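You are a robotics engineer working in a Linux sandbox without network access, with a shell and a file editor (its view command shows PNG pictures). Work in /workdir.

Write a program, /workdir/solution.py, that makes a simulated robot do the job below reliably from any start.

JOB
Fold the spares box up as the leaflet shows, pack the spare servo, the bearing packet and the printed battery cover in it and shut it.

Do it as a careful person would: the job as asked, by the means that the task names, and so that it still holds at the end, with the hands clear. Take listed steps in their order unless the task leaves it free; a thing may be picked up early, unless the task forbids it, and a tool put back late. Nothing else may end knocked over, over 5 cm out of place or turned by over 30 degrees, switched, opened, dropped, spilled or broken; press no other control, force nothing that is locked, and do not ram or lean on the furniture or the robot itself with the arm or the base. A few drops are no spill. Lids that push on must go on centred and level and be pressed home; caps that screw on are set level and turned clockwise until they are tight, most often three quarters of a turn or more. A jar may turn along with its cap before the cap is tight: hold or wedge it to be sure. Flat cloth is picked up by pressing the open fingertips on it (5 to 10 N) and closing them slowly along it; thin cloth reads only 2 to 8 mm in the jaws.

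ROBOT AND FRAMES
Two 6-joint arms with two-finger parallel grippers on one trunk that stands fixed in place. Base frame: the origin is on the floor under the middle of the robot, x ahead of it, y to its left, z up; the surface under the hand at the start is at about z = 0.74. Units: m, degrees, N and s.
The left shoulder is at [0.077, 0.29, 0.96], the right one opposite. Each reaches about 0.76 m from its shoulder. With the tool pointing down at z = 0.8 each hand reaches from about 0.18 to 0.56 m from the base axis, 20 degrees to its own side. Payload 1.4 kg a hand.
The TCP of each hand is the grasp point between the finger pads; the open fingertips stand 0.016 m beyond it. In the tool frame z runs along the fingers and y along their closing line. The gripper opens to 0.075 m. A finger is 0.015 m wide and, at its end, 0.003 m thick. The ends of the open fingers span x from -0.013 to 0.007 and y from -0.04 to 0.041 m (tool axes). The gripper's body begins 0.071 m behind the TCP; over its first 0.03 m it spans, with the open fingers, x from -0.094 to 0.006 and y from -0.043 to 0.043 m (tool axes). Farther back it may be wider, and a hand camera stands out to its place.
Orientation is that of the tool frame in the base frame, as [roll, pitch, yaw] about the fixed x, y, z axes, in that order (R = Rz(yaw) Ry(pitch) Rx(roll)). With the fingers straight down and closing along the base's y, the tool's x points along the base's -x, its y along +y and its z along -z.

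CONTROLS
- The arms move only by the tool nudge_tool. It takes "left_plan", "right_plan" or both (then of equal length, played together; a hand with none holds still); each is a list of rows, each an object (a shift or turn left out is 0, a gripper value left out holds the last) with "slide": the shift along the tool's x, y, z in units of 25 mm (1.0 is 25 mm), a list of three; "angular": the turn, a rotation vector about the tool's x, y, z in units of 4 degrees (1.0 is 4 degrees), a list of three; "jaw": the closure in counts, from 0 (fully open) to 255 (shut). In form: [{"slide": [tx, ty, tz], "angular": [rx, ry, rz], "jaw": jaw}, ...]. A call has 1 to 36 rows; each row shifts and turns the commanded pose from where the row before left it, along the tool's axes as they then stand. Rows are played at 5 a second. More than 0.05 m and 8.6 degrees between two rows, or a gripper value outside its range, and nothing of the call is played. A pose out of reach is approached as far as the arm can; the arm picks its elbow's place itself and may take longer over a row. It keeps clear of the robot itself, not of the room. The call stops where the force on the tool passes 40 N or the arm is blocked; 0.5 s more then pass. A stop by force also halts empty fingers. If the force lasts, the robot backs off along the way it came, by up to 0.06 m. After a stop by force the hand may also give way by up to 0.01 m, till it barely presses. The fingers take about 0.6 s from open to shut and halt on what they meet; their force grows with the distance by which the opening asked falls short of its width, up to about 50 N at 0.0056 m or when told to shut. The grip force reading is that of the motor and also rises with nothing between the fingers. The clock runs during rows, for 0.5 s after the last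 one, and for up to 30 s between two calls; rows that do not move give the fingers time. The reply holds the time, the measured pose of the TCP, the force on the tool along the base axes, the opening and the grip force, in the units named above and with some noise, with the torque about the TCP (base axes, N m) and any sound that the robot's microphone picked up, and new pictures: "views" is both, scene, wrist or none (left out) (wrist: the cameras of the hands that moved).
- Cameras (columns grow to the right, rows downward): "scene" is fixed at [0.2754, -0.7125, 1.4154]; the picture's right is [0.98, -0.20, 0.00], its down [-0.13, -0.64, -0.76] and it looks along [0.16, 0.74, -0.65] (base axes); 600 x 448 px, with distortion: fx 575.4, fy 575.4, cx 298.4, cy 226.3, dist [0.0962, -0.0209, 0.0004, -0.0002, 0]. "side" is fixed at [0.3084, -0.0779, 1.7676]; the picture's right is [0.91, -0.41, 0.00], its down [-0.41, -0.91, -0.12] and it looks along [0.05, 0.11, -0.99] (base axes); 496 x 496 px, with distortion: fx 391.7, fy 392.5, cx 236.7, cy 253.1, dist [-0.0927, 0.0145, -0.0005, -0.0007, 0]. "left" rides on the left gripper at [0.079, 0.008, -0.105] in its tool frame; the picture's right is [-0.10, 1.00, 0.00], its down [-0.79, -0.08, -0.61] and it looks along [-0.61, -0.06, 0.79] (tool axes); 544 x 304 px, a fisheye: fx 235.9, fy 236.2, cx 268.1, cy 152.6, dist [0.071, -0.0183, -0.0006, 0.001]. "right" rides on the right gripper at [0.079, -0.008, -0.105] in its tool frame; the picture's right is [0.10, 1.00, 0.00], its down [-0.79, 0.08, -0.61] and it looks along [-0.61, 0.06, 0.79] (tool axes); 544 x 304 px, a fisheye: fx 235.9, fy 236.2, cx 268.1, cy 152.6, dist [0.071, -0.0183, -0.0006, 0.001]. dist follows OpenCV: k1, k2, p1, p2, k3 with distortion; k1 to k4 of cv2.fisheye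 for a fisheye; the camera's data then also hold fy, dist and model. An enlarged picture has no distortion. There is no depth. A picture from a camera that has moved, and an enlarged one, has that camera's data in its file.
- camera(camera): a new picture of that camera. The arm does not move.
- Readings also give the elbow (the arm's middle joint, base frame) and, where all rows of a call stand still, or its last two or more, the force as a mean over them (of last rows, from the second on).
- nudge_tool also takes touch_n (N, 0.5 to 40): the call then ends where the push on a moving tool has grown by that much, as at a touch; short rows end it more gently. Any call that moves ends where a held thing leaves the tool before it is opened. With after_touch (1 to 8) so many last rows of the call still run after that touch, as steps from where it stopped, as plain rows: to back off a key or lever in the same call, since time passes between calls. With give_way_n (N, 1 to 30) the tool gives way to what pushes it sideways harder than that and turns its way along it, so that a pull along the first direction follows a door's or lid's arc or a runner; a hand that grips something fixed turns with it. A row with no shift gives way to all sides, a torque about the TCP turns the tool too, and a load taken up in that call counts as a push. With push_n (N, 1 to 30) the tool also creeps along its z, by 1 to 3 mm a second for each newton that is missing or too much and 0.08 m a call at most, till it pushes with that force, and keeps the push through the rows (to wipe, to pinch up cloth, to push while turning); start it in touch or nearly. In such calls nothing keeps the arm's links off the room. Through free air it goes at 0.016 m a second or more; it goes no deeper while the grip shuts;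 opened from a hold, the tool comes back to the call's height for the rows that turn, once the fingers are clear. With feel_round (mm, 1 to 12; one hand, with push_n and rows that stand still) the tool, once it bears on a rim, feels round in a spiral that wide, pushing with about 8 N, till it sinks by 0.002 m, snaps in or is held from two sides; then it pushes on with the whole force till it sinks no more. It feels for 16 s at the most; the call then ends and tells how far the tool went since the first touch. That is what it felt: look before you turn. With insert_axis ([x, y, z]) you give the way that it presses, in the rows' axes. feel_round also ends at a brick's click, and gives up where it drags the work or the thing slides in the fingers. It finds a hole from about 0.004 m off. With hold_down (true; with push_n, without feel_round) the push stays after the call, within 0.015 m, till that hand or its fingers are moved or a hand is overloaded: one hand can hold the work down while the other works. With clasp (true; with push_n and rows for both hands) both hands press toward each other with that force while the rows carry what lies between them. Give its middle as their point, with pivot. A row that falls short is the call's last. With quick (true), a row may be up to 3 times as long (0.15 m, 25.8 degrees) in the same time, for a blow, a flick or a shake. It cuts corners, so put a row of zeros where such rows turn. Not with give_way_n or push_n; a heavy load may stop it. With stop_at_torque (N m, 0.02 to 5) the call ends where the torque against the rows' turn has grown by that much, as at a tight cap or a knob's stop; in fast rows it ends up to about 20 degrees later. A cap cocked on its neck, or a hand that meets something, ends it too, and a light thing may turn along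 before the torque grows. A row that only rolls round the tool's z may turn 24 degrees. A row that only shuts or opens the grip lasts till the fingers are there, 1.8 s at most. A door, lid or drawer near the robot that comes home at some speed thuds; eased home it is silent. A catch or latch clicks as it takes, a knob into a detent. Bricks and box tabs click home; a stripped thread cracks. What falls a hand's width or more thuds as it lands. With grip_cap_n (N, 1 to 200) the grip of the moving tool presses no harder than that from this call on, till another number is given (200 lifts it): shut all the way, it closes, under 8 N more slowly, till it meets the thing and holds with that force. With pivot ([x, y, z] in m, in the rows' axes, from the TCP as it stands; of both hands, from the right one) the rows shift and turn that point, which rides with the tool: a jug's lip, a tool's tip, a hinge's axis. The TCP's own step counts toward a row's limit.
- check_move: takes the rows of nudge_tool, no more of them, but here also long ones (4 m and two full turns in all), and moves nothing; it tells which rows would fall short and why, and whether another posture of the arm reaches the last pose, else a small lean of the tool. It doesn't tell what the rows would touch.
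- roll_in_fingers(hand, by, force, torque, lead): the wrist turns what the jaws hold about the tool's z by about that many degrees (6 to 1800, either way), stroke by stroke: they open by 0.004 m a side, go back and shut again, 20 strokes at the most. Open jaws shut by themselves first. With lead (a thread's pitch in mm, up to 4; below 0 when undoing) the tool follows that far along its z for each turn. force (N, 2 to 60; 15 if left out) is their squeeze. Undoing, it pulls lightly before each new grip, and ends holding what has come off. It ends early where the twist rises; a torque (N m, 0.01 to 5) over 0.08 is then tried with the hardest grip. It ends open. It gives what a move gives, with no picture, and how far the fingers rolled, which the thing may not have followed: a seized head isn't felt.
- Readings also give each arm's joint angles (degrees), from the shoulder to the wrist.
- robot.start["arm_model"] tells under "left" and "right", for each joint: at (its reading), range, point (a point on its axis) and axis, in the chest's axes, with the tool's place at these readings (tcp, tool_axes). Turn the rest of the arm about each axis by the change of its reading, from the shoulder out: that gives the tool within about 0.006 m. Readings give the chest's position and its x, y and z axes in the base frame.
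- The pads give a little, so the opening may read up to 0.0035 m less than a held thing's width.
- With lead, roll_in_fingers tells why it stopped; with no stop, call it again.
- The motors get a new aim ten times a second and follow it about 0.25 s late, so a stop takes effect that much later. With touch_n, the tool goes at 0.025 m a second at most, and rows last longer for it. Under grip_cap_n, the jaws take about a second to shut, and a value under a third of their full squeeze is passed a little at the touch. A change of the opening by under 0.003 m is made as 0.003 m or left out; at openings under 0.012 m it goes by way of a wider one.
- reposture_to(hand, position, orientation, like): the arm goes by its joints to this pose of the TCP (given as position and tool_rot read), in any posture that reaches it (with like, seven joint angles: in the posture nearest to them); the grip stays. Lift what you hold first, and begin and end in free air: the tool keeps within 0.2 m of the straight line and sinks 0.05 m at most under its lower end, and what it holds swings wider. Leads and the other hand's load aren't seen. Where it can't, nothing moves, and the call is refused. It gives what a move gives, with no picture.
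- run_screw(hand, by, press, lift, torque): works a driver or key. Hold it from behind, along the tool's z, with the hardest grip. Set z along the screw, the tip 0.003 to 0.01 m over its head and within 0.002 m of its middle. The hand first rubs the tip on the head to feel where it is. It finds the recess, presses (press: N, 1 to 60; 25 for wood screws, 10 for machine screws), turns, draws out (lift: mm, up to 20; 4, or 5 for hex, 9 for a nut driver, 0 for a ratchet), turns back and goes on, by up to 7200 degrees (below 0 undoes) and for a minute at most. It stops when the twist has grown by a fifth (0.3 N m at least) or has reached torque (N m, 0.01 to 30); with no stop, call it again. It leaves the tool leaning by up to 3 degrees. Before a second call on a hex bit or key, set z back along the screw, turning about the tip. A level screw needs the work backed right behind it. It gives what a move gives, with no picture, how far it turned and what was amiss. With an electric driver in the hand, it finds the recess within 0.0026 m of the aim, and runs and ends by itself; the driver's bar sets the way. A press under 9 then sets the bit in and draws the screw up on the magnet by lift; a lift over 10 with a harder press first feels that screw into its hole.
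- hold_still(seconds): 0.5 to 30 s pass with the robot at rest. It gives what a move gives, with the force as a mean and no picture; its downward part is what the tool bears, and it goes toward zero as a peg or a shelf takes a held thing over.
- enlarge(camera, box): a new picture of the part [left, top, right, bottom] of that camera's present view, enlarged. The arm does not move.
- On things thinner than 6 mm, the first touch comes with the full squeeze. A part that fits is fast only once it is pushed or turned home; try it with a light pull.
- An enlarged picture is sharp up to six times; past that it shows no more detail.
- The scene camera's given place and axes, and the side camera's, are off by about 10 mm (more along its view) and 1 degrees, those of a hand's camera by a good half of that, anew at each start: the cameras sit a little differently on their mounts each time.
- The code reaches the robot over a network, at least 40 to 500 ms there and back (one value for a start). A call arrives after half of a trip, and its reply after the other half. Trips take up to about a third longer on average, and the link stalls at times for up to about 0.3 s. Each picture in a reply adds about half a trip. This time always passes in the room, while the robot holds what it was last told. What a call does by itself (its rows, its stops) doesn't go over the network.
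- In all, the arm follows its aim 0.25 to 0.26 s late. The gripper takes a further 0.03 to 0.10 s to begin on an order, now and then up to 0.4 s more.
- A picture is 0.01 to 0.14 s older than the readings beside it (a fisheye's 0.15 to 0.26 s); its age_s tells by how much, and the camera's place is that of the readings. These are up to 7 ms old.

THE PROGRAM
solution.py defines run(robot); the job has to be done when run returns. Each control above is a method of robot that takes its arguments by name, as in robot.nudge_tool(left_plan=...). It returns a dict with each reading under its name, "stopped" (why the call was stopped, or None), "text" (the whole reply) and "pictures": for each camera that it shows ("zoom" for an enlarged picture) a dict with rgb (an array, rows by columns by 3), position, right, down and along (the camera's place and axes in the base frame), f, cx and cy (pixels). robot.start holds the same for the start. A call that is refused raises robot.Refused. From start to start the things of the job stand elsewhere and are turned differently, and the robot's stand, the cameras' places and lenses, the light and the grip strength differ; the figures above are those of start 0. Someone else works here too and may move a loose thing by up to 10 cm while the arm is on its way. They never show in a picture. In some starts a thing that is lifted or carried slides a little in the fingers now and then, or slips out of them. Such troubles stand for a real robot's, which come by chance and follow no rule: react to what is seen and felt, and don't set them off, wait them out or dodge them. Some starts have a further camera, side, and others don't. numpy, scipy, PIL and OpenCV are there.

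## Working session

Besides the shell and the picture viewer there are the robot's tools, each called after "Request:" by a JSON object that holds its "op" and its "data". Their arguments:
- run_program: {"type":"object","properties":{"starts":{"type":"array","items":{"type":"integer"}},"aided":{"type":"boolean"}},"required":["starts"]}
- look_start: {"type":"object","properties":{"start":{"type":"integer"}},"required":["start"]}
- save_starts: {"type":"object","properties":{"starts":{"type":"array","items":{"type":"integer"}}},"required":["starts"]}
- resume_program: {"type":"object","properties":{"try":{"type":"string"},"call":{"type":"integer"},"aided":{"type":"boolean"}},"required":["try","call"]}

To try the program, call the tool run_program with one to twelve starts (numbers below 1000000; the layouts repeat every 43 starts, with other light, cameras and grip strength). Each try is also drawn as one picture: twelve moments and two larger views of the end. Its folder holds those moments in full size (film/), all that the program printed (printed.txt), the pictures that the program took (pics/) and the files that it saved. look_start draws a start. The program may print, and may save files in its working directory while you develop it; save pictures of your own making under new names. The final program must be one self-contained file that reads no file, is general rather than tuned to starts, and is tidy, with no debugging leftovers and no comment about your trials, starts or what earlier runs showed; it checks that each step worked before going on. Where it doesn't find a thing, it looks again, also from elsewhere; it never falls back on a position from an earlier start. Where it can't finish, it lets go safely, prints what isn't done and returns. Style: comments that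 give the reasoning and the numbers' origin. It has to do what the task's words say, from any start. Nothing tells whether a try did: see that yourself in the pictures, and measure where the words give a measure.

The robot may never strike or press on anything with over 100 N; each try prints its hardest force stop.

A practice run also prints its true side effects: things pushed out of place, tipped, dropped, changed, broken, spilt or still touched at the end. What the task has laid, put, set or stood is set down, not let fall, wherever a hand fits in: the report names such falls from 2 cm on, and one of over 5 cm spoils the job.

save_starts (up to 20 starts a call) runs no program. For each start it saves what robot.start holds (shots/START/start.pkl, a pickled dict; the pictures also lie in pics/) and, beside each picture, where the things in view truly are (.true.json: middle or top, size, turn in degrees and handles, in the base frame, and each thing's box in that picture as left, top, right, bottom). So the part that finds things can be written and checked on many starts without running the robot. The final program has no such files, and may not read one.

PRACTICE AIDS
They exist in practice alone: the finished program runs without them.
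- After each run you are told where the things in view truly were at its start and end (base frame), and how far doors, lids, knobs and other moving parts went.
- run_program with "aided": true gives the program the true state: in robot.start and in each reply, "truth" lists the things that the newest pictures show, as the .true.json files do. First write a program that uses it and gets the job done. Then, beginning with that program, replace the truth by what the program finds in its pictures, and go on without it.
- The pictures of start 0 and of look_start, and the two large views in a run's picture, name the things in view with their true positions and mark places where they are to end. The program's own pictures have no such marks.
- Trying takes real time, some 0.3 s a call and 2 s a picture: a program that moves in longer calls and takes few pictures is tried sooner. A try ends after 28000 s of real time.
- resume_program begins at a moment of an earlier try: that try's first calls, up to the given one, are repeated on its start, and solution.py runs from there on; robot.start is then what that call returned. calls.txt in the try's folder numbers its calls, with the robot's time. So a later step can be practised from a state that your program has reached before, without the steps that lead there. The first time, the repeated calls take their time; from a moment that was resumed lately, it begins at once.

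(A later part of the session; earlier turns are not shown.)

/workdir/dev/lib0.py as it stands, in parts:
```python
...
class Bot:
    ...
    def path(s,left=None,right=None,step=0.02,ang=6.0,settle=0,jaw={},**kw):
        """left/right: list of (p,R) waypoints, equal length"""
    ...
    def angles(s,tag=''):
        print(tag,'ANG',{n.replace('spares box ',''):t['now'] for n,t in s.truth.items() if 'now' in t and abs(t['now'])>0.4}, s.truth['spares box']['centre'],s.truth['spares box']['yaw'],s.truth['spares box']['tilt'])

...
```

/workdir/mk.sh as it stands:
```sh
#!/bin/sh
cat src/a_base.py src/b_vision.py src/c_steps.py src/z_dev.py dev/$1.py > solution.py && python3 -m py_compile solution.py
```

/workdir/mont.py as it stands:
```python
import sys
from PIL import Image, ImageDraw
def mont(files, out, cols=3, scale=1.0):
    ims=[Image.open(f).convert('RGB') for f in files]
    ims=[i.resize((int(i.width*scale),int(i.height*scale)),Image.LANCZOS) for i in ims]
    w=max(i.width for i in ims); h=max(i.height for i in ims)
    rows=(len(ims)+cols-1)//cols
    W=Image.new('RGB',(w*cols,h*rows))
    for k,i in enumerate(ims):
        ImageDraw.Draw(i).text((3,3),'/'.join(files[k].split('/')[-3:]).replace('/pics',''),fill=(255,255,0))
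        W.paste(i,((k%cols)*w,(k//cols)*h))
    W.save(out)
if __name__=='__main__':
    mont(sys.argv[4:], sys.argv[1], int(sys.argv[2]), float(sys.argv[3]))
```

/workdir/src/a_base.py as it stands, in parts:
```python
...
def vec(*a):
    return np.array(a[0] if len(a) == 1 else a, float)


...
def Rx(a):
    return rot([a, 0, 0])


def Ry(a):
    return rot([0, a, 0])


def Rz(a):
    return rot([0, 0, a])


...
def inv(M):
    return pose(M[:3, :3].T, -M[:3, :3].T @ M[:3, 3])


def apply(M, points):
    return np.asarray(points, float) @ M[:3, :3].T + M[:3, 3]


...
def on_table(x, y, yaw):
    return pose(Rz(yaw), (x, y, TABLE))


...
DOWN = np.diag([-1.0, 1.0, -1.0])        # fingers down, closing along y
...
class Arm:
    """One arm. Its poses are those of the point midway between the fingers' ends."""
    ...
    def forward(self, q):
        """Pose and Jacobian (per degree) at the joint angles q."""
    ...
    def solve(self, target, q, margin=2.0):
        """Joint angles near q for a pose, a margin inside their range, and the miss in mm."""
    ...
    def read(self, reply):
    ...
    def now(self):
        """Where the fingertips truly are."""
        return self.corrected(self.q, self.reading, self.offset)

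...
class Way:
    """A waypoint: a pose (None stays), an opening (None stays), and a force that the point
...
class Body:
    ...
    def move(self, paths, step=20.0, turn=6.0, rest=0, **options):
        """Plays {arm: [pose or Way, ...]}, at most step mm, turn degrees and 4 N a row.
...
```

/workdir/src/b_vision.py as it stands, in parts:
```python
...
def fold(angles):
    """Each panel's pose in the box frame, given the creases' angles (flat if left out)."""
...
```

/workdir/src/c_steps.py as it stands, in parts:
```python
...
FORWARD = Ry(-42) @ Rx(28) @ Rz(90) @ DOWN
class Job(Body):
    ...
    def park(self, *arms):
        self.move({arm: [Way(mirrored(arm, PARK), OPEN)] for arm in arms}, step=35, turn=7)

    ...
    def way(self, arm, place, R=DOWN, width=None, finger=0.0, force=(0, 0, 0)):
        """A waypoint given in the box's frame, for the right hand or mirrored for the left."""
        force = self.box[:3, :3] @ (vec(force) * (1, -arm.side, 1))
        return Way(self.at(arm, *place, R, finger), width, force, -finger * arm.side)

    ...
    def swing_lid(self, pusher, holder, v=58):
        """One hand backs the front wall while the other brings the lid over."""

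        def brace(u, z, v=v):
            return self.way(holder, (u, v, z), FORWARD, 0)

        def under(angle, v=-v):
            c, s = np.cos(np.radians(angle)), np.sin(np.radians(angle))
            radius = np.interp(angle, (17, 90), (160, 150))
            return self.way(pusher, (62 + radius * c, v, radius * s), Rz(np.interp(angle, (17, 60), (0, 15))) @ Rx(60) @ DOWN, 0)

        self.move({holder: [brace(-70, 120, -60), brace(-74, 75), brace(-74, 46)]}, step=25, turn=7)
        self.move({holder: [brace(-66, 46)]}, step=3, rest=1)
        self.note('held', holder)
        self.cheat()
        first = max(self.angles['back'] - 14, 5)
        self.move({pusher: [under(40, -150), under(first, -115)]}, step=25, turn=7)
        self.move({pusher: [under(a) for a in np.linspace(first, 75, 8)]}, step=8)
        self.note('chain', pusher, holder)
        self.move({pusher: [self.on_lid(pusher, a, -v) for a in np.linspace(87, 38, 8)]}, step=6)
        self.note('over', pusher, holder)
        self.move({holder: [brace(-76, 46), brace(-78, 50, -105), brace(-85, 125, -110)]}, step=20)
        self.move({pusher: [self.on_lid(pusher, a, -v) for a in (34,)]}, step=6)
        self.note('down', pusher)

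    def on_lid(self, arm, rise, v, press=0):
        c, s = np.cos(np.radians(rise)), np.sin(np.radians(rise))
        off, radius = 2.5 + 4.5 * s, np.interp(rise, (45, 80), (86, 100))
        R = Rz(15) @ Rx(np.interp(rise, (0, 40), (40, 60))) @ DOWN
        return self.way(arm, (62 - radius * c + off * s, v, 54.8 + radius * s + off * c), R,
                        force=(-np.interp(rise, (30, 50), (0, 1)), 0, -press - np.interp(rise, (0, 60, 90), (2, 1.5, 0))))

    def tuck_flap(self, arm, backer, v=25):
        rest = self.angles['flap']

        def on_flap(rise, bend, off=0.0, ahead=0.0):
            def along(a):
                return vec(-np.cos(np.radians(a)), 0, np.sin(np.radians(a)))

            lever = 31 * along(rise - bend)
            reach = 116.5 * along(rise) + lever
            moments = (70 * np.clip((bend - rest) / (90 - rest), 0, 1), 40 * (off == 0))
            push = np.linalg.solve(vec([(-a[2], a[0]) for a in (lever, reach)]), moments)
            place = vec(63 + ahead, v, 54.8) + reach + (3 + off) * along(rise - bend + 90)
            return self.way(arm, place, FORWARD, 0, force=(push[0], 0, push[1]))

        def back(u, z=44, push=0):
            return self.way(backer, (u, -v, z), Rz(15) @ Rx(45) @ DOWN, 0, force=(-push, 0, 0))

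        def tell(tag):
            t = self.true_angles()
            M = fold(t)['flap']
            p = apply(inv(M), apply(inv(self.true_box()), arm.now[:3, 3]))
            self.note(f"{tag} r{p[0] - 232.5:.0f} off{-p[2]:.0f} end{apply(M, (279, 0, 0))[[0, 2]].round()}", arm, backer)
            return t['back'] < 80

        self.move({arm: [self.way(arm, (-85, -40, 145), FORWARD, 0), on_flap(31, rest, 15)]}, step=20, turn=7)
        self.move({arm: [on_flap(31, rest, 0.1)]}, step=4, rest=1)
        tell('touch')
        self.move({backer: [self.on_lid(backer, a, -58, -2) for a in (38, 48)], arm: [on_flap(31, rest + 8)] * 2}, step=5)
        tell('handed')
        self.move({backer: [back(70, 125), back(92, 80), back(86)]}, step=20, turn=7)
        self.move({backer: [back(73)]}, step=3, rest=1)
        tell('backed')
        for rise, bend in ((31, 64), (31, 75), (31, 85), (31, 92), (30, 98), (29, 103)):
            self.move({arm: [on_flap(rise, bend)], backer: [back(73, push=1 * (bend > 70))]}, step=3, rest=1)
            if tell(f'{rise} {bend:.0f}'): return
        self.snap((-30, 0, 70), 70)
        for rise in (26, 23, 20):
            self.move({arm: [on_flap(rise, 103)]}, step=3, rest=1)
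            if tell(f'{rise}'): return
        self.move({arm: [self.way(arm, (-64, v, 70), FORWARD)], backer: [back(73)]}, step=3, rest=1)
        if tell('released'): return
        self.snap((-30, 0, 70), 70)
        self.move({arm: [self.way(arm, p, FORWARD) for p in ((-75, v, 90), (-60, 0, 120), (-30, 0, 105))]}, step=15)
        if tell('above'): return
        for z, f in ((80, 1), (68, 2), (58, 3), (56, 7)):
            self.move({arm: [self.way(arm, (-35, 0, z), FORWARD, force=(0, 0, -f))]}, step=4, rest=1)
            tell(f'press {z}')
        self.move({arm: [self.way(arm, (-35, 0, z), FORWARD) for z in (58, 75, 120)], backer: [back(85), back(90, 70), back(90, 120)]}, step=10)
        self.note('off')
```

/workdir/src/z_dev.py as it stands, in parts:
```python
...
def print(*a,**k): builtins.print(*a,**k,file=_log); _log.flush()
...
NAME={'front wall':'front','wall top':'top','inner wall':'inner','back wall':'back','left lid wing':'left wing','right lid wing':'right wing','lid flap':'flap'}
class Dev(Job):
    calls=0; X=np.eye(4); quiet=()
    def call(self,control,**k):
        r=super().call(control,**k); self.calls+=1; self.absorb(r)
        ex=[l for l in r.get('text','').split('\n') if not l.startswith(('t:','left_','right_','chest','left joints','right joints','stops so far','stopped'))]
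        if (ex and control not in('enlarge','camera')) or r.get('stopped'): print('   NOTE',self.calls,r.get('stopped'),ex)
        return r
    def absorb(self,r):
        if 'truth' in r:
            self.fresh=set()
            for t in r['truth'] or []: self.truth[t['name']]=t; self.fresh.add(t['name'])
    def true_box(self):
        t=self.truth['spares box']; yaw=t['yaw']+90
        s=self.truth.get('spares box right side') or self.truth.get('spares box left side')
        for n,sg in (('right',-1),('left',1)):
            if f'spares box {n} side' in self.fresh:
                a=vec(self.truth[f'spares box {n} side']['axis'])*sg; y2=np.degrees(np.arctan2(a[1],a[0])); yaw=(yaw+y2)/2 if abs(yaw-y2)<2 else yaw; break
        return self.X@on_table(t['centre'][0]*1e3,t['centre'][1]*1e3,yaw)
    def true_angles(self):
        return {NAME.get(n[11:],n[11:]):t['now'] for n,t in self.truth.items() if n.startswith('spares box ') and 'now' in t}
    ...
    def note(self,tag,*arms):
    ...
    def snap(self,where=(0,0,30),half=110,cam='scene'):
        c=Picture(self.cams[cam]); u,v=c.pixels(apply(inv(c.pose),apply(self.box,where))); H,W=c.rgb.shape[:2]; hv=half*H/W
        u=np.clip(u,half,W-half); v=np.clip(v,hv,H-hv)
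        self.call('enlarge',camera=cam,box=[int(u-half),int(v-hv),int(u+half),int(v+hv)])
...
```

```bash
cd /workdir; python3 - <<'E'
s=open('src/c_steps.py').read()
i=s.index("    def tuck_flap")
new='''    def tuck_flap(self, arm, presser, v=25):
        rest = self.angles['flap']

        def on_flap(rise, bend, off=0.0):
            def along(a):
                return vec(-np.cos(np.radians(a)), 0, np.sin(np.radians(a)))

            push = -70 / 32 * np.clip((bend - rest) / (90 - rest), 0, 1) * along(rise - bend + 90)
            place = vec(63, v, 54.8) + 116.5 * along(rise) + 32 * along(rise - bend) + (3 + off) * along(rise - bend + 90)
            return self.way(arm, place, FORWARD, 0, force=push)

        def tell(tag):
            t = self.true_angles()
            M = fold(t)['flap']
            p = apply(inv(M), apply(inv(self.true_box()), arm.now[:3, 3]))
            self.note(f"{tag} r{p[0] - 232.5:.0f} off{-p[2]:.0f} end{apply(M, (279, 0, 0))[[0, 2]].round()}", arm, presser)
            return t['back'] < 80

        self.move({arm: [self.way(arm, (-85, -40, 145), FORWARD, 0), on_flap(31, rest, 15)]}, step=20, turn=7)
        self.move({arm: [on_flap(31, rest)]}, step=4, rest=1)
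        tell('touch')
        for rise, bend in ((31, 64), (31, 78), (31, 92), (29, 102), (26, 107), (24, 109)):
            self.move({arm: [on_flap(rise, bend)], presser: [self.on_lid(presser, rise + 1, -58)]}, step=3, rest=1)
            if tell(f'{rise} {bend:.0f}'): return
        self.move({presser: [self.on_lid(presser, 17, -58)]}, step=3, rest=1)
        if tell('in'): return
        self.snap((-30, 0, 70), 70)
        self.move({arm: [self.way(arm, p, FORWARD) for p in ((-66, v, 70), (-80, v - 40, 85), (-90, -110, 130))]}, step=12)
        if tell('released'): return
        for rise, f in ((10, 0), (4, 1), (0, 3), (0, 6)):
            self.move({presser: [self.on_lid(presser, rise, -58, f)]}, step=3, rest=1)
            tell(f'press {rise}')
        for rise in (3, 10, 30):
            self.move({presser: [self.on_lid(presser, rise, -58, -2)]}, step=5, rest=1)
            tell(f'lift {rise}')
'''
s=s[:i]+new
s=s.replace("""        self.move({pusher: [under(40, -150), under(first, -115)]}, step=25, turn=7)
""","""        self.move({pusher: [under(40, -150)]}, step=25, turn=7)
        self.note(f'aside {pusher.q}', pusher)
        self.move({pusher: [under(first, -115)]}, step=12, turn=7)
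        self.note(f'entry {pusher.q}', pusher)
""")
open('src/c_steps.py','w').write(s)
E
./mk.sh x15; python3 -c "
import pickle
d=pickle.load(open('shots/6/start.pkl','rb'))
print(d['arm_model']['right']['range'])"
```

```text
[[-148.0, 173.0], [-88.0, 118.0], [0.0, 0.0], [2.0, 175.0], [-88.0, 88.0], [2.0, 178.0], [-118.0, 118.0]]
```

Request:
{"op": "resume_program", "data": {"try": "054_start6", "call": 268, "aided": true}}

```text
start 6: the program ran to its end; ended at 768 s after 34 calls; force stops 0; side effects: none; picture: runs/057_start6/film.png
truly, at the start (base frame, m): spares box middle [0.373, 0.037, 0.741], turned -91.0 degrees; spare servo middle [0.334, 0.242, 0.75], turned -49.0 degrees; spares box inside top [0.374, 0.037, 0.742], turned -91.0 degrees; bearing packet middle [0.511, 0.222, 0.749], turned 95.0 degrees; printed battery cover middle [0.392, -0.167, 0.749], turned 151.0 degrees; spares box right front ear middle [0.281, -0.074, 0.741], turned to -0.0 degrees (shut 90.0, open 0.0); spares box left side middle [0.375, 0.15, 0.741], turned to -0.0 degrees (shut 90.0, open 0.0); spares box left front ear middle [0.286, 0.152, 0.741], turned to -0.0 degrees (shut 90.0, open 0.0); spares box right side middle [0.37, -0.076, 0.741], turned to -0.0 degrees (shut 90.0, open 0.0); spares box front wall middle [0.284, 0.039, 0.741], turned to -0.0 degrees (shut 90.0, open 0.0); spares box wall top middle [0.254, 0.04, 0.741], turned to -0.0 degrees (shut 90.0, open 0.0); spares box inner wall middle [0.225, 0.04, 0.741], turned to -0.0 degrees (shut 90.0, open 0.0); spares box left back ear middle [0.464, 0.148, 0.741], turned to 0.0 degrees (shut 90.0, open 0.0); white tray middle [0.465, 0.405, 0.758], turned -90.0 degrees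; spares box right back ear middle [0.459, -0.077, 0.741], turned to 0.0 degrees (shut 90.0, open 0.0); orange plug middle [0.345, -0.262, 0.746], turned -90.0 degrees
truly, at the end (base frame, m): spares box middle [0.414, 0.011, 0.741], turned -86.0 degrees; spare servo middle [0.412, 0.057, 0.752], turned 4.0 degrees; spares box inside top [0.415, 0.011, 0.742], turned -86.0 degrees; bearing packet middle [0.414, 0.011, 0.751], turned 4.0 degrees; printed battery cover middle [0.415, -0.035, 0.751], turned 94.0 degrees; orange plug middle [0.345, -0.262, 0.746], turned -90.0 degrees; yellow plug middle [0.3, -0.382, 0.746], turned -90.0 degrees; red plug middle [0.435, -0.262, 0.746], turned -90.0 degrees; blue plug middle [0.39, -0.382, 0.746], turned -90.0 degrees; spares box left lid wing middle [0.421, 0.093, 0.825], turned to 93.1 degrees (shut 90.0, open 0.0); spares box right lid wing middle [0.432, -0.07, 0.825], turned to 93.8 degrees (shut 90.0, open 0.0); spares box left side middle [0.408, 0.096, 0.768], turned to 91.0 degrees (shut 90.0, open 0.0); spares box left front ear middle [0.35, 0.062, 0.767], turned to 89.6 degrees (shut 90.0, open 0.0); white tray middle [0.465, 0.405, 0.758], turned -90.0 degrees; spares box right side middle [0.42, -0.076, 0.768], turned to 89.2 degrees (shut 90.0, open 0.0); spares box lid flap middle [0.383, 0.008, 0.889], turned to 20.1 degrees (shut 90.0, open 0.0)
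truly, parts that move: spares box right front ear turns from 90 (shut) to 0 (open) degrees: -0 at the start, -0 to -0 on the way, -0 at the end; spares box left side turns from 90 (shut) to 0 (open) degrees: -0 at the start, -0 to 91.1 on the way, 91 at the end; spares box left front ear turns from 90 (shut) to 0 (open) degrees: -0 at the start, -0 to 89.6 on the way, 89.6 at the end; spares box right side turns from 90 (shut) to 0 (open) degrees: -0 at the start, -0 to 89.2 on the way, 89.2 at the end; spares box front wall turns from 90 (shut) to 0 (open) degrees: -0 at the start, -0 to 89.5 on the way, 89.5 at the end; spares box wall top turns from 90 (shut) to 0 (open) degrees: -0 at the start, -0 to 89.8 on the way, 89.8 at the end; spares box inner wall turns from 90 (shut) to 0 (open) degrees: -0 at the start, -0 to -0 on the way, -0 at the end; spares box left back ear turns from 90 (shut) to 0 (open) degrees: 0 at the start, 0 to 90 on the way, 89.8 at the end
```

```bash
cd /workdir; ./lg 230
```

```text
# runs/057_start6
272 resumed bk?=30 Lw?=93 fl?=45 | dbox[0 0 0]
274 held bk=30 Lw?=93 fl?=45 | dbox[0 0 0.5] | L[-65.1 -61.2 47 ] lag[-1 4 -1 1 0 0] w0 g0 F[-1 1 1]
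275 aside [ 0.8 77.1 27.4 74.5 30.8 -9.1] bk=30 Lw?=93 fl=45 | dbox[ 1 0 0] | R[ 159.6 -148.9 100.6] lag[22 -1 0 0 5 4] w18 g0 F[ 2 -1 0]
276 entry [ 3.7 83.5 29.5 53.4 30.4 9.6] bk=30 Lw?=93 fl=45 | dbox[ 1 0 0] | R[ 188.8 -115.6 41.4] lag[26 1 3 0 1 2] w0 g0 F[-6 0 1]
277 chain bk=74 Lw=93 lid=5 fl=45 | dbox[0 2 0.3] | R[108 -59.5 135.4] lag[-7 -1 11 -1 2 0] w0 g0 F[7 0 0] | L[-64.3 -63.2 47.3] lag[-3 4 -1 1 0 0] w0 g0 F[-1 1 1]
278 over bk=90 Lw=93 lid=57 fl=45 | dbox[0 2 0.3] | R[ -6.7 -60.6 105.3] lag[ 4 1 7 0 0 0] w0 g0 F[ 5 -1 -1] | L[-64.2 -63.3 47.2] lag[-3 4 -1 1 0 0] w0 g0 F[-1 1 1]
280 down bk=90 Lw=93 lid=61 fl=45 | dbox[0 2 0.3] | R[ -9.9 -61.3 100.5] lag[ 3 1 7 0 0 0] w0 g0 F[ 3 0 -1]
== checkpoint swung call 280 t=702.0
282 touch r28 off5 end[-84 97] bk=90 Lw=93 lid=61 fl=48 | dbox[0 0 0] | L[-68.3 -23.9 107.9] lag[0 -1 2 0 0 0] w0 g0 F[0 0 1] | R[-10.2 -61.3 100.5] lag[ 3 1 7 0 0 0] w0 g0 F[ 2 0 0]
283 31 64 r26 off4 end[-83 80] bk=90 Lw=93 lid=65 fl=57 | dbox[0 0 0] | L[-67.9 -24.1 95 ] lag[ 3 -1 5 0 0 0] w0 g0 F[-1 0 1] | R[-12 -60.4 95.2] lag[ 4 2 9 1 0 0] w0 g0 F[2 0 1]
284 31 78 r26 off4 end[-77 72] bk=86 Lw=93 lid=71 fl=64 | dbox[ 2 0 0] | L[-64 -21.2 87.6] lag[ 1 -4 6 0 0 0] w0 g0 F[-1 0 1] | R[-14.1 -60.4 95.2] lag[ 4 2 9 1 0 0] w0 g0 F[ 3 -1 0]
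285 31 92 r26 off4 end[-78 67] bk=86 Lw=93 lid=72 fl=63 | dbox[11 2.9 0.8] | L[-65.1 -21.5 84.2] lag[-1 -5 4 -1 0 -1] w0 g0 F[-1 2 1] | R[-24.1 -62.8 95.2] lag[ 4 2 9 1 0 0] w0 g0 F[ 2 0 -2]
286 29 102 r25 off4 end[-79 62] bk=86 Lw=93 lid=74 fl=62 | dbox[17 2.8 1.9] | L[-65.9 -21.4 79.4] lag[-3 -4 2 -1 0 -1] w0 g0 F[-2 2 1] | R[-32.3 -62 93.5] lag[ 3 2 8 1 0 0] w0 g0 F[ 2 0 0]
287 26 107 r23 off4 end[-81 57] bk=87 Lw=93 lid=77 fl=60 | dbox[21 2.7 2.1] | L[-66.2 -23.3 76.2] lag[-5 -2 -1 0 1 -1] w0 g0 F[-1 -1 0] | R[-37.9 -61.5 90.1] lag[ 2 2 8 1 0 0] w0 g0 F[ 2 0 -1]
288 24 109 r22 off5 end[-82 53] bk=87 Lw=93 lid=78 fl=58 | dbox[23 2.7 2.9] | L[-67.3 -22.8 73.7] lag[-6 -1 -3 1 1 -1] w0 g0 F[-1 -1 2] | R[-42.1 -60.7 87.5] lag[2 2 8 1 0 0] w0 g0 F[ 3 0 -1]
289 in r13 off7 end[-90 48] bk=89 Lw=93 lid=81 fl=46 | dbox[23 2.7 2.9] | L[-67.2 -22.6 73.6] lag[-6 -2 -3 1 1 -1] w0 g0 F[0 -1 1] | R[-48.3 -60.5 76.8] lag[ 3 2 7 1 0 0] w0 g0 F[ 3 -1 0]
291 released r11 off78 end[-90 48] bk=89 Lw=93 lid=81 fl=46 | dbox[23 2.7 2.9] | L[-107.2 112.5 132.1] lag[0 1 -2 1 0 -1] w0 g0 F[ 1 -2 -1] | R[-48.4 -60.4 76.9] lag[ 3 2 7 1 0 0] w0 g0 F[ 2 0 0]
292 press 10 r-5 off85 end[-90 35] bk=90 Lw=93 lid=85 fl=46 | dbox[23 2.7 2.9] | L[-107.4 112.7 132.2] lag[ 0 0 -2 1 0 -1] w0 g0 F[ 0 -1 0] | R[-50.7 -60.4 66.9] lag[ 2 2 6 1 0 0] w0 g0 F[ 2 0 0]
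293 press 4 r20 off87 end[-98 42] bk=90 Lw=93 lid=87 fl=25 | dbox[23 2.7 2.9] | L[-107.6 112.8 132.1] lag[ 0 0 -2 1 0 -1] w0 g0 F[ 0 -2 -1] | R[-51.6 -60.6 60.8] lag[ 2 3 3 0 0 0] w0 g0 F[ 1 -1 2]
294 press 0 r48 off77 end[-101 55] bk=90 Lw=93 lid=89 fl=5 | dbox[23 2.7 2.9] | L[-107.6 112.9 132 ] lag[ 0 0 -2 1 0 -1] w0 g0 F[ 1 -1 0] | R[-51.4 -61 57 ] lag[ 1 3 0 0 0 1] w0 g0 F[ 2 -2 6]
295 press 0 r53 off75 end[-101 57] bk=90 Lw=93 lid=89 fl=2 | dbox[23 2.7 2.9] | L[-107.7 112.9 132 ] lag[ 0 0 -2 1 0 -1] w0 g0 F[ 0 -1 0] | R[-51.4 -61.4 55.8] lag[ 1 3 2 0 0 1] w0 g0 F[ 1 -2 7]
296 lift 3 r30 off83 end[-100 48] bk=90 Lw=93 lid=87 fl=19 | dbox[23 2.7 2.9] | L[-107.7 113 131.9] lag[ 0 0 -2 1 0 -1] w0 g0 F[ 0 -1 -1] | R[-54.3 -58.9 62.1] lag[ 4 1 0 0 -1 0] w0 g0 F[ 0 0 0]
297 lift 10 r46 off67 end[-96 65] bk=87 Lw=93 lid=84 fl=19 | dbox[23 2.7 2.9] | L[-107.7 113.1 131.7] lag[ 0 0 -2 1 0 -1] w0 g0 F[ 0 -2 0] | R[-50 -57.1 75.1] lag[ 2 -1 -2 0 0 0] w0 g0 F[-1 0 -1]
298 lift 30 r68 off26 end[-88 104] bk=86 Lw=93 lid=71 fl=20 | dbox[23 2.7 2.9] | L[-107.7 113.2 131.6] lag[ 0 0 -2 1 0 -1] w0 g0 F[ 2 -2 -1] | R[-38.3 -57.5 102.9] lag[ 2 -1 -1 0 -1 0] w0 g0 F[-1 0 0]
300 parked bk?=86 Lw=93 lid?=71 fl=20 | dbox[23 2.7 2.9]
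302 end bk?=86 Lw=93 lid?=71 fl=20 | dbox[23 2.7 2.9]
== checkpoint shut call 302 t=None
```

```bash
cd /workdir
python3 - <<'E'
s=open('src/c_steps.py').read()
i=s.index("    def tuck_flap")
new='''    def tuck_flap(self, arm, backer, v=25):
        rest = self.angles['flap']

        def along(a):
            return vec(-np.cos(np.radians(a)), 0, np.sin(np.radians(a)))

        def on_flap(rise, bend, off=0.0, width=36):
            push = -70 / 32 * np.clip((bend - rest) / (90 - rest), 0, 1) * along(rise - bend + 90)
            place = vec(63, v, 54.8) + 116.5 * along(rise) + 33 * along(rise - bend) + (4 + off) * along(rise - bend + 90)
            return self.way(arm, place, FORWARD, width, width / 2, push)

        def on_top(rise, radius, width, push=0):
            place = vec(63, v, 54.8) + radius * along(rise) + 4 * along(rise + 90)
            return self.way(arm, place, FORWARD, width, -width / 2, (0, 0, -push))

        def back(u, z=44, push=0):
            return self.way(backer, (u, -v, z), Rz(15) @ Rx(45) @ DOWN, 0, force=(-push, 0, 0))

        def tell(tag):
            t = self.true_angles()
            M = fold(t)['flap']
            P, Q = (apply(inv(self.true_box()) @ arm.now, (0, s * arm.width / 2, 0)) for s in (-1, 1))
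            p = apply(inv(M), P)
            self.note(f"{tag} r{p[0] - 232.5:.0f} off{-p[2]:.0f} end{apply(M, (279, 0, 0))[[0, 2]].round()} P{P[[0, 2]].round()} Q{Q[[0, 2]].round()}", arm, backer)
            return t['back'] < 80

        self.move({arm: [self.way(arm, (-75, -40, 155), FORWARD, 36), on_flap(31, rest, 15)]}, step=20, turn=7)
        self.move({arm: [on_flap(31, rest)]}, step=4, rest=1)
        tell('touch')
        self.move({backer: [self.on_lid(backer, a, -58, -2) for a in (38, 48)], arm: [on_flap(31, rest + 10)] * 2}, step=5)
        tell('handed')
        self.move({backer: [back(70, 125), back(92, 80), back(86)]}, step=20, turn=7)
        self.move({backer: [back(73)]}, step=3, rest=1)
        tell('backed')
        for rise, bend in ((31, 75), (31, 92), (29, 102), (26, 107), (23, 109), (21, 108)):
            self.move({arm: [on_flap(rise, bend)], backer: [back(73, push=1)]}, step=3, rest=1)
            if tell(f'{rise} {bend:.0f}'): return
        self.snap((-30, 0, 70), 70)
        self.move({arm: [on_top(20, 104, 40), on_top(19, 104, 58)], backer: [back(73)] * 2}, step=3, rest=2)
        if tell('released'): return
        for rise, f in ((10, 1), (4, 2), (0, 3), (0, 6)):
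            self.move({arm: [on_top(rise, 100, 58, f)]}, step=3, rest=1)
            tell(f'press {rise}')
        self.snap((-30, 0, 70), 70)
        for rise in (3, 10, 35):
            self.move({arm: [on_top(rise, 100, 58)]}, step=5, rest=1)
            tell(f'lift {rise}')
        self.move({arm: [self.way(arm, (-75, -40, 155), FORWARD)] * 3, backer: [back(85), back(90, 70), back(90, 120)]}, step=12)
'''
s=s[:i]+new
s=s.replace("Rz(np.interp(angle, (17, 60), (0, 15))) @ Rx(60) @ DOWN, 0)","Rz(np.interp(angle, (30, 65), (-20, 15))) @ Rx(60) @ DOWN, 0)")
open('src/c_steps.py','w').write(s)
s=open('src/z_dev.py').read()
s=s.replace("class Dev(Job):","""_row=Arm.row
def _checked(self,target,wrench):
    q,miss=self.solve(target,self.aim_q); w=self.__dict__.setdefault('worst',[0,180])
    w[0]=max(w[0],miss); w[1]=min(w[1],q[2]); return _row(self,target,wrench)
Arm.row=_checked
class Dev(Job):""")
s=s.replace("        r=super().call(control,**k); self.calls+=1; self.absorb(r)\n","""        r=super().call(control,**k); self.calls+=1; self.absorb(r)
        for a in self.arms:
            w=a.__dict__.pop('worst',None)
            if w and (w[0]>1.5 or w[1]<36): print(f'   REACH {self.calls} {a.name} miss {w[0]:.0f} elbow {w[1]:.0f} q{a.q.round()}')
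""")
open('src/z_dev.py','w').write(s)
E
./mk.sh x15; python3 - <<'E'
import sys; sys.path.insert(0,'/workdir')
exec(open('/workdir/src/a_base.py').read())
F=Ry(-42) @ Rx(28) @ Rz(90) @ DOWN
print(F.round(2))
E
```

```text
[[ 0.31 -0.74  0.59]
 [-0.88  0.    0.47]
 [-0.35 -0.67 -0.66]]
```

Request:
{"op": "resume_program", "data": {"try": "054_start6", "call": 268, "aided": true}}

```text
start 6: the program ran to its end; ended at 778 s after 38 calls; force stops 0; side effects: none; picture: runs/058_start6/film.png
truly, at the start (base frame, m): spares box middle [0.373, 0.037, 0.741], turned -91.0 degrees; spare servo middle [0.334, 0.242, 0.75], turned -49.0 degrees; spares box inside top [0.374, 0.037, 0.742], turned -91.0 degrees; bearing packet middle [0.511, 0.222, 0.749], turned 95.0 degrees; printed battery cover middle [0.392, -0.167, 0.749], turned 151.0 degrees; spares box right front ear middle [0.281, -0.074, 0.741], turned to -0.0 degrees (shut 90.0, open 0.0); spares box left side middle [0.375, 0.15, 0.741], turned to -0.0 degrees (shut 90.0, open 0.0); spares box left front ear middle [0.286, 0.152, 0.741], turned to -0.0 degrees (shut 90.0, open 0.0); spares box right side middle [0.37, -0.076, 0.741], turned to -0.0 degrees (shut 90.0, open 0.0); spares box front wall middle [0.284, 0.039, 0.741], turned to -0.0 degrees (shut 90.0, open 0.0); spares box wall top middle [0.254, 0.04, 0.741], turned to -0.0 degrees (shut 90.0, open 0.0); spares box inner wall middle [0.225, 0.04, 0.741], turned to -0.0 degrees (shut 90.0, open 0.0); spares box left back ear middle [0.464, 0.148, 0.741], turned to 0.0 degrees (shut 90.0, open 0.0); white tray middle [0.465, 0.405, 0.758], turned -90.0 degrees; spares box right back ear middle [0.459, -0.077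, 0.741], turned to 0.0 degrees (shut 90.0, open 0.0); orange plug middle [0.345, -0.262, 0.746], turned -90.0 degrees
truly, at the end (base frame, m): spares box middle [0.395, 0.006, 0.741], turned -89.0 degrees; spare servo middle [0.396, 0.053, 0.752], turned 0.0 degrees; spares box inside top [0.396, 0.006, 0.742], turned -89.0 degrees; bearing packet middle [0.396, 0.006, 0.751], turned 0.0 degrees; printed battery cover middle [0.395, -0.039, 0.751], turned 91.0 degrees; orange plug middle [0.345, -0.262, 0.746], turned -90.0 degrees; yellow plug middle [0.3, -0.382, 0.746], turned -90.0 degrees; red plug middle [0.435, -0.262, 0.746], turned -90.0 degrees; blue plug middle [0.39, -0.382, 0.746], turned -90.0 degrees; spares box left lid wing middle [0.404, 0.088, 0.822], turned to 93.1 degrees (shut 90.0, open 0.0); spares box right lid wing middle [0.405, -0.075, 0.822], turned to 93.8 degrees (shut 90.0, open 0.0); spares box left side middle [0.394, 0.092, 0.768], turned to 91.0 degrees (shut 90.0, open 0.0); spares box right side middle [0.396, -0.08, 0.768], turned to 89.3 degrees (shut 90.0, open 0.0); spares box left front ear middle [0.334, 0.062, 0.767], turned to 89.6 degrees (shut 90.0, open 0.0); white tray middle [0.465, 0.405, 0.758], turned -90.0 degrees; spares box lid flap middle [0.362, 0.006, 0.89], turned to -2.6 degrees (shut 90.0, open 0.0)
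truly, parts that move: spares box right front ear turns from 90 (shut) to 0 (open) degrees: -0 at the start, -0 to -0 on the way, -0 at the end; spares box left side turns from 90 (shut) to 0 (open) degrees: -0 at the start, -0 to 91.1 on the way, 91 at the end; spares box left front ear turns from 90 (shut) to 0 (open) degrees: -0 at the start, -0 to 89.6 on the way, 89.6 at the end; spares box right side turns from 90 (shut) to 0 (open) degrees: -0 at the start, -0 to 89.3 on the way, 89.3 at the end; spares box front wall turns from 90 (shut) to 0 (open) degrees: -0 at the start, -0 to 89.5 on the way, 89.5 at the end; spares box wall top turns from 90 (shut) to 0 (open) degrees: -0 at the start, -0 to 89.8 on the way, 89.7 at the end; spares box inner wall turns from 90 (shut) to 0 (open) degrees: -0 at the start, -0 to -0 on the way, -0 at the end; spares box left back ear turns from 90 (shut) to 0 (open) degrees: 0 at the start, 0 to 90 on the way, 89.6 at the end
```

```bash
cd /workdir; ./lg 230; d=$(ls -d runs/* | tail -1); python3 mont.py /tmp/a.png 2 0.8 $d/pics/*zoom.png
```

```text
# runs/058_start6
272 resumed bk?=30 Lw?=93 fl?=45 | dbox[0 0 0]
274 held bk=30 Lw?=93 fl?=45 | dbox[ 1 0 0.5] | L[-65.6 -61.3 47.4] lag[-2 4 -1 1 0 0] w0 g0 F[-1 1 1]
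275 aside [-0.3 63.9 55.8 41.6 31.3 16.8] bk=30 Lw?=93 fl=45 | dbox[0 0 0] | R[ 182.9 -149.6 100.3] lag[-1 0 0 0 0 0] w12 g0 F[-4 0 0]
276 entry [ 3.5 66.7 66.9 9.6 37 39.2] bk=30 Lw?=93 fl=45 | dbox[0 0 0] | R[ 211.5 -114.8 43.1] lag[ 4 0 2 0 0 0] w0 g26 F[ 1 -1 1]
 REACH 277 right miss 5 elbow 9 q[12 71 32 76 30 -8]
277 chain bk=75 Lw=93 lid=5 fl=44 | dbox[0 1 0.3] | R[110.7 -57.5 132.9] lag[-10 -2 14 -1 3 0] w0 g27 F[ 6 1 -1] | L[-65.4 -62.4 47.4] lag[-2 4 -1 1 0 0] w0 g0 F[0 2 1]
278 over bk=90 Lw=93 lid=57 fl=44 | dbox[0 1 0.3] | R[ -6.8 -59.7 104.8] lag[ 4 1 7 1 0 0] w0 g27 F[ 3 0 1] | L[-65.2 -62.4 47.4] lag[-3 4 -1 1 0 0] w0 g0 F[0 1 1]
280 down bk=90 Lw=93 lid=60 fl=44 | dbox[0 1 0.3] | R[ -9.9 -60.4 100.1] lag[ 3 1 7 0 0 0] w0 g27 F[ 5 0 -1]
== checkpoint swung call 280 t=702.7
282 touch r30 off6 end[-85 98] P[-71 109] Q[-44 132] bk=90 Lw=93 lid=60 fl=47 | dbox[0 0 0] | L[-57.5 -25.3 120.4] lag[ 1 0 3 0 0 0] w36 g0 F[-1 0 1] | R[-10.4 -60.4 99.9] lag[ 4 1 7 0 0 0] w0 g27 F[ 3 -1 0]
283 handed r30 off5 end[-83 91] P[-70 102] Q[-44 126] bk=90 Lw=93 lid=61 fl=54 | dbox[0 0 0] | L[-56.8 -25 114.4] lag[ 1 0 3 0 0 0] w36 g0 F[0 0 1] | R[ 2 -56.9 123.8] lag[ 6 -1 0 0 -2 0] w0 g27 F[-3 0 0]
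285 backed r30 off5 end[-83 90] P[-70 102] Q[-44 126] bk=90 Lw=93 lid=61 fl=55 | dbox[0 0 0] | L[-56.8 -24.7 114.1] lag[ 1 0 3 0 0 0] w36 g0 F[0 0 2] | R[ 70.8 -24.6 39.6] lag[ 2 0 4 0 0 0] w0 g28 F[ 5 0 -1]
286 31 75 r28 off3 end[-76 74] P[-66 89] Q[-39 113] bk=90 Lw=93 lid=63 fl=71 | dbox[-1 1 -0.3] | L[-52.4 -23.7 101.1] lag[ 4 -3 6 0 -1 0] w36 g0 F[-2 0 2] | R[ 69.8 -25.4 39.5] lag[ 4 0 5 0 0 0] w0 g27 F[0 -1 0]
287 31 92 r28 off2 end[-63 65] P[-56 83] Q[-30 106] bk=90 Lw=93 lid=64 fl=90 | dbox[-1 1 -1.1] | L[-42.9 -23 94.5] lag[ 1 -4 5 0 0 0] w36 g0 F[-3 2 2] | R[ 70.2 -24.4 39.8] lag[ 4 0 4 0 0 0] w0 g27 F[ 1 0 -1]
288 29 102 r28 off1 end[-54 61] P[-50 79] Q[-24 103] bk=89 Lw=93 lid=65 fl=103 | dbox[-1 1 -1.1] | L[-36.8 -23 90.9] lag[-1 -4 2 -1 0 0] w36 g1 F[-2 1 2] | R[ 70.3 -24.4 39.9] lag[ 4 0 4 0 0 0] w0 g27 F[ 3 0 -1]
289 26 107 r28 off0 end[-49 54] P[-48 73] Q[-22 97] bk=89 Lw=93 lid=68 fl=108 | dbox[-1 1 -1.1] | L[-34.7 -23.5 84.7] lag[-1 -3 1 0 0 0] w36 g1 F[-2 2 2] | R[ 70.6 -24.3 39.9] lag[ 4 0 4 0 0 0] w0 g27 F[ 2 0 -1]
290 23 109 r27 off0 end[-46 48] P[-46 67] Q[-20 92] bk=88 Lw=93 lid=72 fl=112 | dbox[-1 1 -1.1] | L[-33.2 -24.1 79.5] lag[-3 -3 0 0 1 0] w36 g0 F[-2 -1 2] | R[ 70.8 -24.2 40 ] lag[ 4 0 4 0 0 0] w0 g27 F[ 1 -1 -1]
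291 21 108 r27 off0 end[-45 44] P[-46 64] Q[-20 88] bk=88 Lw=93 lid=74 fl=112 | dbox[-1 1 -1.1] | L[-33.2 -24.4 76.1] lag[-3 -2 0 0 1 0] w36 g1 F[-1 0 2] | R[ 71 -24.2 40.1] lag[ 3 0 4 0 0 0] w0 g27 F[ 1 0 -1]
293 released r45 off-12 end[-81 61] P[-71 53] Q[-28 92] bk=88 Lw=93 lid=72 fl=63 | dbox[-3 1 -1.4] | L[-49.8 -27.2 72.6] lag[-2 0 0 0 0 0] w58 g1 F[-1 0 2] | R[ 75.4 -22.5 43.4] lag[ 1 -2 1 0 0 0] w0 g27 F[ 3 1 0]
294 press 10 r45 off-12 end[-84 47] P[-75 39] Q[-31 79] bk=87 Lw=93 lid=81 fl=55 | dbox[-1 1 -1.1] | L[-53 -27.7 59 ] lag[-2 1 -2 0 1 0] w60 g9 F[0 1 4] | R[ 73.4 -22.8 43.4] lag[ 1 -2 1 0 0 0] w0 g27 F[ 3 0 -1]
 NOTE 295 stopped in row 5 (left hand): the held thing left the tool; the commanded pose is now the measured one []
295 press 4 r47 off-8 end[-90 37] P[-85 30] Q[-43 70] bk=88 Lw=93 lid=87 fl=42 | dbox[ 5 -1.1 0 ] | L[-64.2 -28.2 50.2] lag[0 0 0 0 0 0] w58 g1 F[0 1 1] | R[ 73.7 -22.2 42.5] lag[0 0 0 0 0 0] w0 g27 F[ 0 0 -1]
296 press 0 r34 off-36 end[-99 58] P[-87 22] Q[-44 61] bk=88 Lw=93 lid=91 | dbox[ 5 -1.1 0 ] | L[-65.5 -28 41.5] lag[ 2 4 -2 0 0 1] w58 g2 F[-4 1 7] | R[ 73.7 -22.3 42.6] lag[0 0 0 0 0 0] w0 g27 F[ 0 -1 1]
297 press 0 r17 off-48 end[-94 76] P[-89 20] Q[-45 58] bk=88 Lw=93 lid=92 fl=-27 | dbox[ 5 -1.1 0 ] | L[-67 -28.2 38.8] lag[ 3 4 1 0 -1 1] w58 g2 F[-1 0 8] | R[ 73.7 -22.2 42.6] lag[0 0 0 0 0 0] w0 g27 F[0 0 0]
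299 lift 3 r27 off-36 end[-99 63] P[-84 25] Q[-40 64] bk=88 Lw=93 lid=90 fl=-5 | dbox[ 5 -1.1 0 ] | L[-61.8 -24.8 44.5] lag[-1 1 0 0 0 0] w58 g0 F[-1 0 -1] | R[ 73.7 -22.2 42.7] lag[0 0 0 0 0 0] w0 g27 F[0 -1 0]
300 lift 10 r24 off-40 end[-97 79] P[-84 36] Q[-40 75] bk=88 Lw=93 lid=85 fl=-5 | dbox[ 5 -1.1 0 ] | L[-61.6 -23.7 55.3] lag[ 0 0 1 0 0 0] w58 g0 F[0 1 0] | R[ 73.7 -22.2 42.7] lag[0 0 0 0 0 0] w0 g26 F[-1 -1 0]
301 lift 35 r2 off-51 end[-72 141] P[-64 74] Q[-21 113] bk=85 Lw=93 lid=65 fl=-5 | dbox[ 4 -1.1 0 ] | L[-42.4 -22.7 93.2] lag[ 0 -1 3 0 0 0] w58 g0 F[ 0 -1 -2] | R[ 74.8 -22.2 42.7] lag[0 0 0 0 0 0] w0 g27 F[0 0 1]
304 parked bk?=83 Lw=93 lid?=55 fl=-3 | dbox[ 3 -1 -0.3]
306 end bk?=83 Lw=93 lid?=55 fl=-3 | dbox[ 3 -1 -0.3]
== checkpoint shut call 306 t=None
```

View /tmp/a.png

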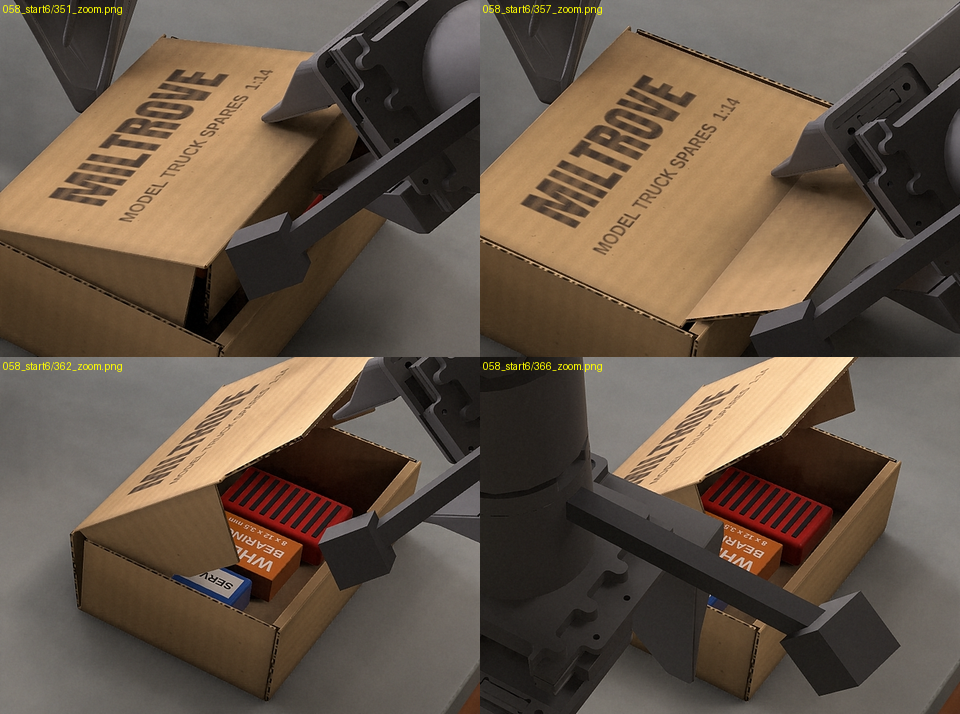

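```bash
cd /workdir
cat > dev/dry.py <<'E'
"""dry run: IK only. usage: from dry import *"""
import os,pickle,sys
os.chdir('/tmp')
src=''.join(open(f'/workdir/src/{n}.py').read() for n in ('a_base','b_vision','c_steps'))
exec(src,globals())
np.set_printoptions(precision=1,suppress=True,linewidth=200)
_row=Arm.row
def _checked(self,target,wrench):
    q,miss=self.solve(target,self.aim_q); self.trace.append((miss,q[2],np.minimum(q-self.range[:,0],self.range[:,1]-q).min(),*target[:3,3])); return _row(self,target,wrench)
Arm.row=_checked
class Dry(Job):
    def __init__(s,start=6):
        class Rb: pass
        r=Rb(); r.start=pickle.load(open(f'/workdir/shots/{start}/start.pkl','rb')); Job.__init__(s,r); s.out=[]
        for a in s.arms: a.trace=[]
    def call(s,control,**k):
        for a in s.arms: a.q=a.aim_q.copy(); a.reading=a.forward(a.q)[0]
        s.reply={'stopped':None,'text':''}; return s.reply
    def note(s,tag,*a):
        for a in s.arms:
            if a.trace:
                t=vec(a.trace); a.trace=[]
                if t[:,0].max()>1 or t[:,1].min()<45 or t[:,2].min()<6: s.out.append(f'{tag[:10]}:{a.name[0]} miss{t[:,0].max():.0f} el{t[:,1].min():.0f} lim{t[:,2].min():.0f}')
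    def cheat(s): pass
    def snap(s,*a): pass
    def true_angles(s): return {'back':90,'flap':90}
    def true_box(s): return s.box
E
python3 - <<'E'
s=open('/workdir/src/c_steps.py').read()
s=s.replace("""        self.move({arm: [on_top(20, 104, 40), on_top(19, 104, 58)], backer: [back(73)] * 2}, step=3, rest=2)
        if tell('released'): return
        for rise, f in ((10, 1), (4, 2), (0, 3), (0, 6)):
            self.move({arm: [on_top(rise, 100, 58, f)]}, step=3, rest=1)
""","""        self.move({arm: [self.way(arm, (-65, v, 61), FORWARD, 36, 18)], backer: [back(73)]}, step=3, rest=1)
        if tell('over'): return
        self.move({arm: [Way(width=54)]}, rest=2)
        if tell('released'): return
        for rise, f in ((10, 1), (4, 2), (0, 3), (0, 6)):
            self.move({arm: [on_top(rise, 97, 54, f)]}, step=3, rest=1)
""").replace("on_top(rise, 100, 58)","on_top(rise, 97, 54)")
s=s.replace("Rz(np.interp(angle, (30, 65), (-20, 15)))","Rz(np.interp(angle, (45, 90), (-20, 5)))").replace("R = Rz(15) @ Rx(np.interp(rise, (0, 40), (40, 60))) @ DOWN","R = Rz(np.interp(rise, (60, 90), (15, 5))) @ Rx(np.interp(rise, (0, 40), (40, 60))) @ DOWN")
open('/workdir/src/c_steps.py','w').write(s)
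E
cat > /tmp/d1.py <<'E'
import sys; sys.path.insert(0,'/workdir/dev')
from dry import *
for x in (335,350,365,380,395):
  for y in (-30,30):
    j=Dry(); L,R=j.arms; j.park(L,R); j.box=on_table(x,y,0); j.angles={'back':30,'flap':45}; j.note('p'); j.out=[]
    j.swing_lid(R,L); j.tuck_flap(L,R); print(x,y,j.out)
E
python3 /tmp/d1.py
```

```text
335 -30 []
335 30 ['down:l miss11 el143 lim2']
350 -30 []
350 30 ['down:l miss8 el142 lim2']
365 -30 []
365 30 ['down:l miss4 el141 lim2']
380 -30 []
380 30 ['down:l miss0 el140 lim2', 'backed r14:r miss0 el43 lim26']
395 -30 ['backed r14:r miss0 el39 lim17']
395 30 ['down:l miss0 el138 lim5', 'backed r14:r miss0 el23 lim15']
```

```bash
cd /workdir; ./mk.sh x15
```

```text
(no output)
```

Request:
{"op": "resume_program", "data": {"try": "054_start6", "call": 268, "aided": true}}

```text
start 6: the program ran to its end; ended at 777 s after 39 calls; force stops 0; side effects: none; picture: runs/059_start6/film.png
truly, at the start (base frame, m): spares box middle [0.373, 0.037, 0.741], turned -91.0 degrees; spare servo middle [0.334, 0.242, 0.75], turned -49.0 degrees; spares box inside top [0.374, 0.037, 0.742], turned -91.0 degrees; bearing packet middle [0.511, 0.222, 0.749], turned 95.0 degrees; printed battery cover middle [0.392, -0.167, 0.749], turned 151.0 degrees; spares box right front ear middle [0.281, -0.074, 0.741], turned to -0.0 degrees (shut 90.0, open 0.0); spares box left side middle [0.375, 0.15, 0.741], turned to -0.0 degrees (shut 90.0, open 0.0); spares box left front ear middle [0.286, 0.152, 0.741], turned to -0.0 degrees (shut 90.0, open 0.0); spares box right side middle [0.37, -0.076, 0.741], turned to -0.0 degrees (shut 90.0, open 0.0); spares box front wall middle [0.284, 0.039, 0.741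], turned to -0.0 degrees (shut 90.0, open 0.0); spares box wall top middle [0.254, 0.04, 0.741], turned to -0.0 degrees (shut 90.0, open 0.0); spares box inner wall middle [0.225, 0.04, 0.741], turned to -0.0 degrees (shut 90.0, open 0.0); spares box left back ear middle [0.464, 0.148, 0.741], turned to 0.0 degrees (shut 90.0, open 0.0); white tray middle [0.465, 0.405, 0.758], turned -90.0 degrees; spares box right back ear middle [0.459, -0.077, 0.741], turned to 0.0 degrees (shut 90.0, open 0.0); orange plug middle [0.345, -0.262, 0.746], turned -90.0 degrees
truly, at the end (base frame, m): spares box middle [0.381, 0.005, 0.741], turned -91.0 degrees; spare servo middle [0.384, 0.052, 0.752], turned -1.0 degrees; spares box inside top [0.382, 0.005, 0.742], turned -91.0 degrees; bearing packet middle [0.381, 0.005, 0.751], turned -1.0 degrees; printed battery cover middle [0.379, -0.04, 0.751], turned 89.0 degrees; orange plug middle [0.345, -0.262, 0.746], turned -90.0 degrees; yellow plug middle [0.3, -0.382, 0.746], turned -90.0 degrees; red plug middle [0.435, -0.262, 0.746], turned -90.0 degrees; blue plug middle [0.39, -0.382, 0.746], turned -90.0 degrees; spares box right side middle [0.379, -0.082, 0.768], turned to 89.4 degrees (shut 90.0, open 0.0); spares box left side middle [0.382, 0.09, 0.768], turned to 91.0 degrees (shut 90.0, open 0.0); spares box right lid wing middle [0.458, -0.078, 0.843], turned to 93.8 degrees (shut 90.0, open 0.0); spares box left lid wing middle [0.461, 0.085, 0.843], turned to 93.1 degrees (shut 90.0, open 0.0); spares box left front ear middle [0.322, 0.062, 0.767], turned to 89.6 degrees (shut 90.0, open 0.0); white tray middle [0.465, 0.405, 0.758], turned -90.0 degrees; spares box right back ear middle [0.44, -0.054,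 0.768], turned to 88.9 degrees (shut 90.0, open 0.0)
truly, parts that move: spares box right front ear turns from 90 (shut) to 0 (open) degrees: -0 at the start, -0 to -0 on the way, -0 at the end; spares box left side turns from 90 (shut) to 0 (open) degrees: -0 at the start, -0 to 91.1 on the way, 91 at the end; spares box left front ear turns from 90 (shut) to 0 (open) degrees: -0 at the start, -0 to 90.1 on the way, 89.6 at the end; spares box right side turns from 90 (shut) to 0 (open) degrees: -0 at the start, -0 to 89.4 on the way, 89.4 at the end; spares box front wall turns from 90 (shut) to 0 (open) degrees: -0 at the start, -0 to 90.5 on the way, 89.5 at the end; spares box wall top turns from 90 (shut) to 0 (open) degrees: -0 at the start, -0 to 92.4 on the way, 92.4 at the end; spares box inner wall turns from 90 (shut) to 0 (open) degrees: -0 at the start, -0 to 86.9 on the way, 86.9 at the end; spares box left back ear turns from 90 (shut) to 0 (open) degrees: 0 at the start, 0 to 90 on the way, 89.6 at the end
```

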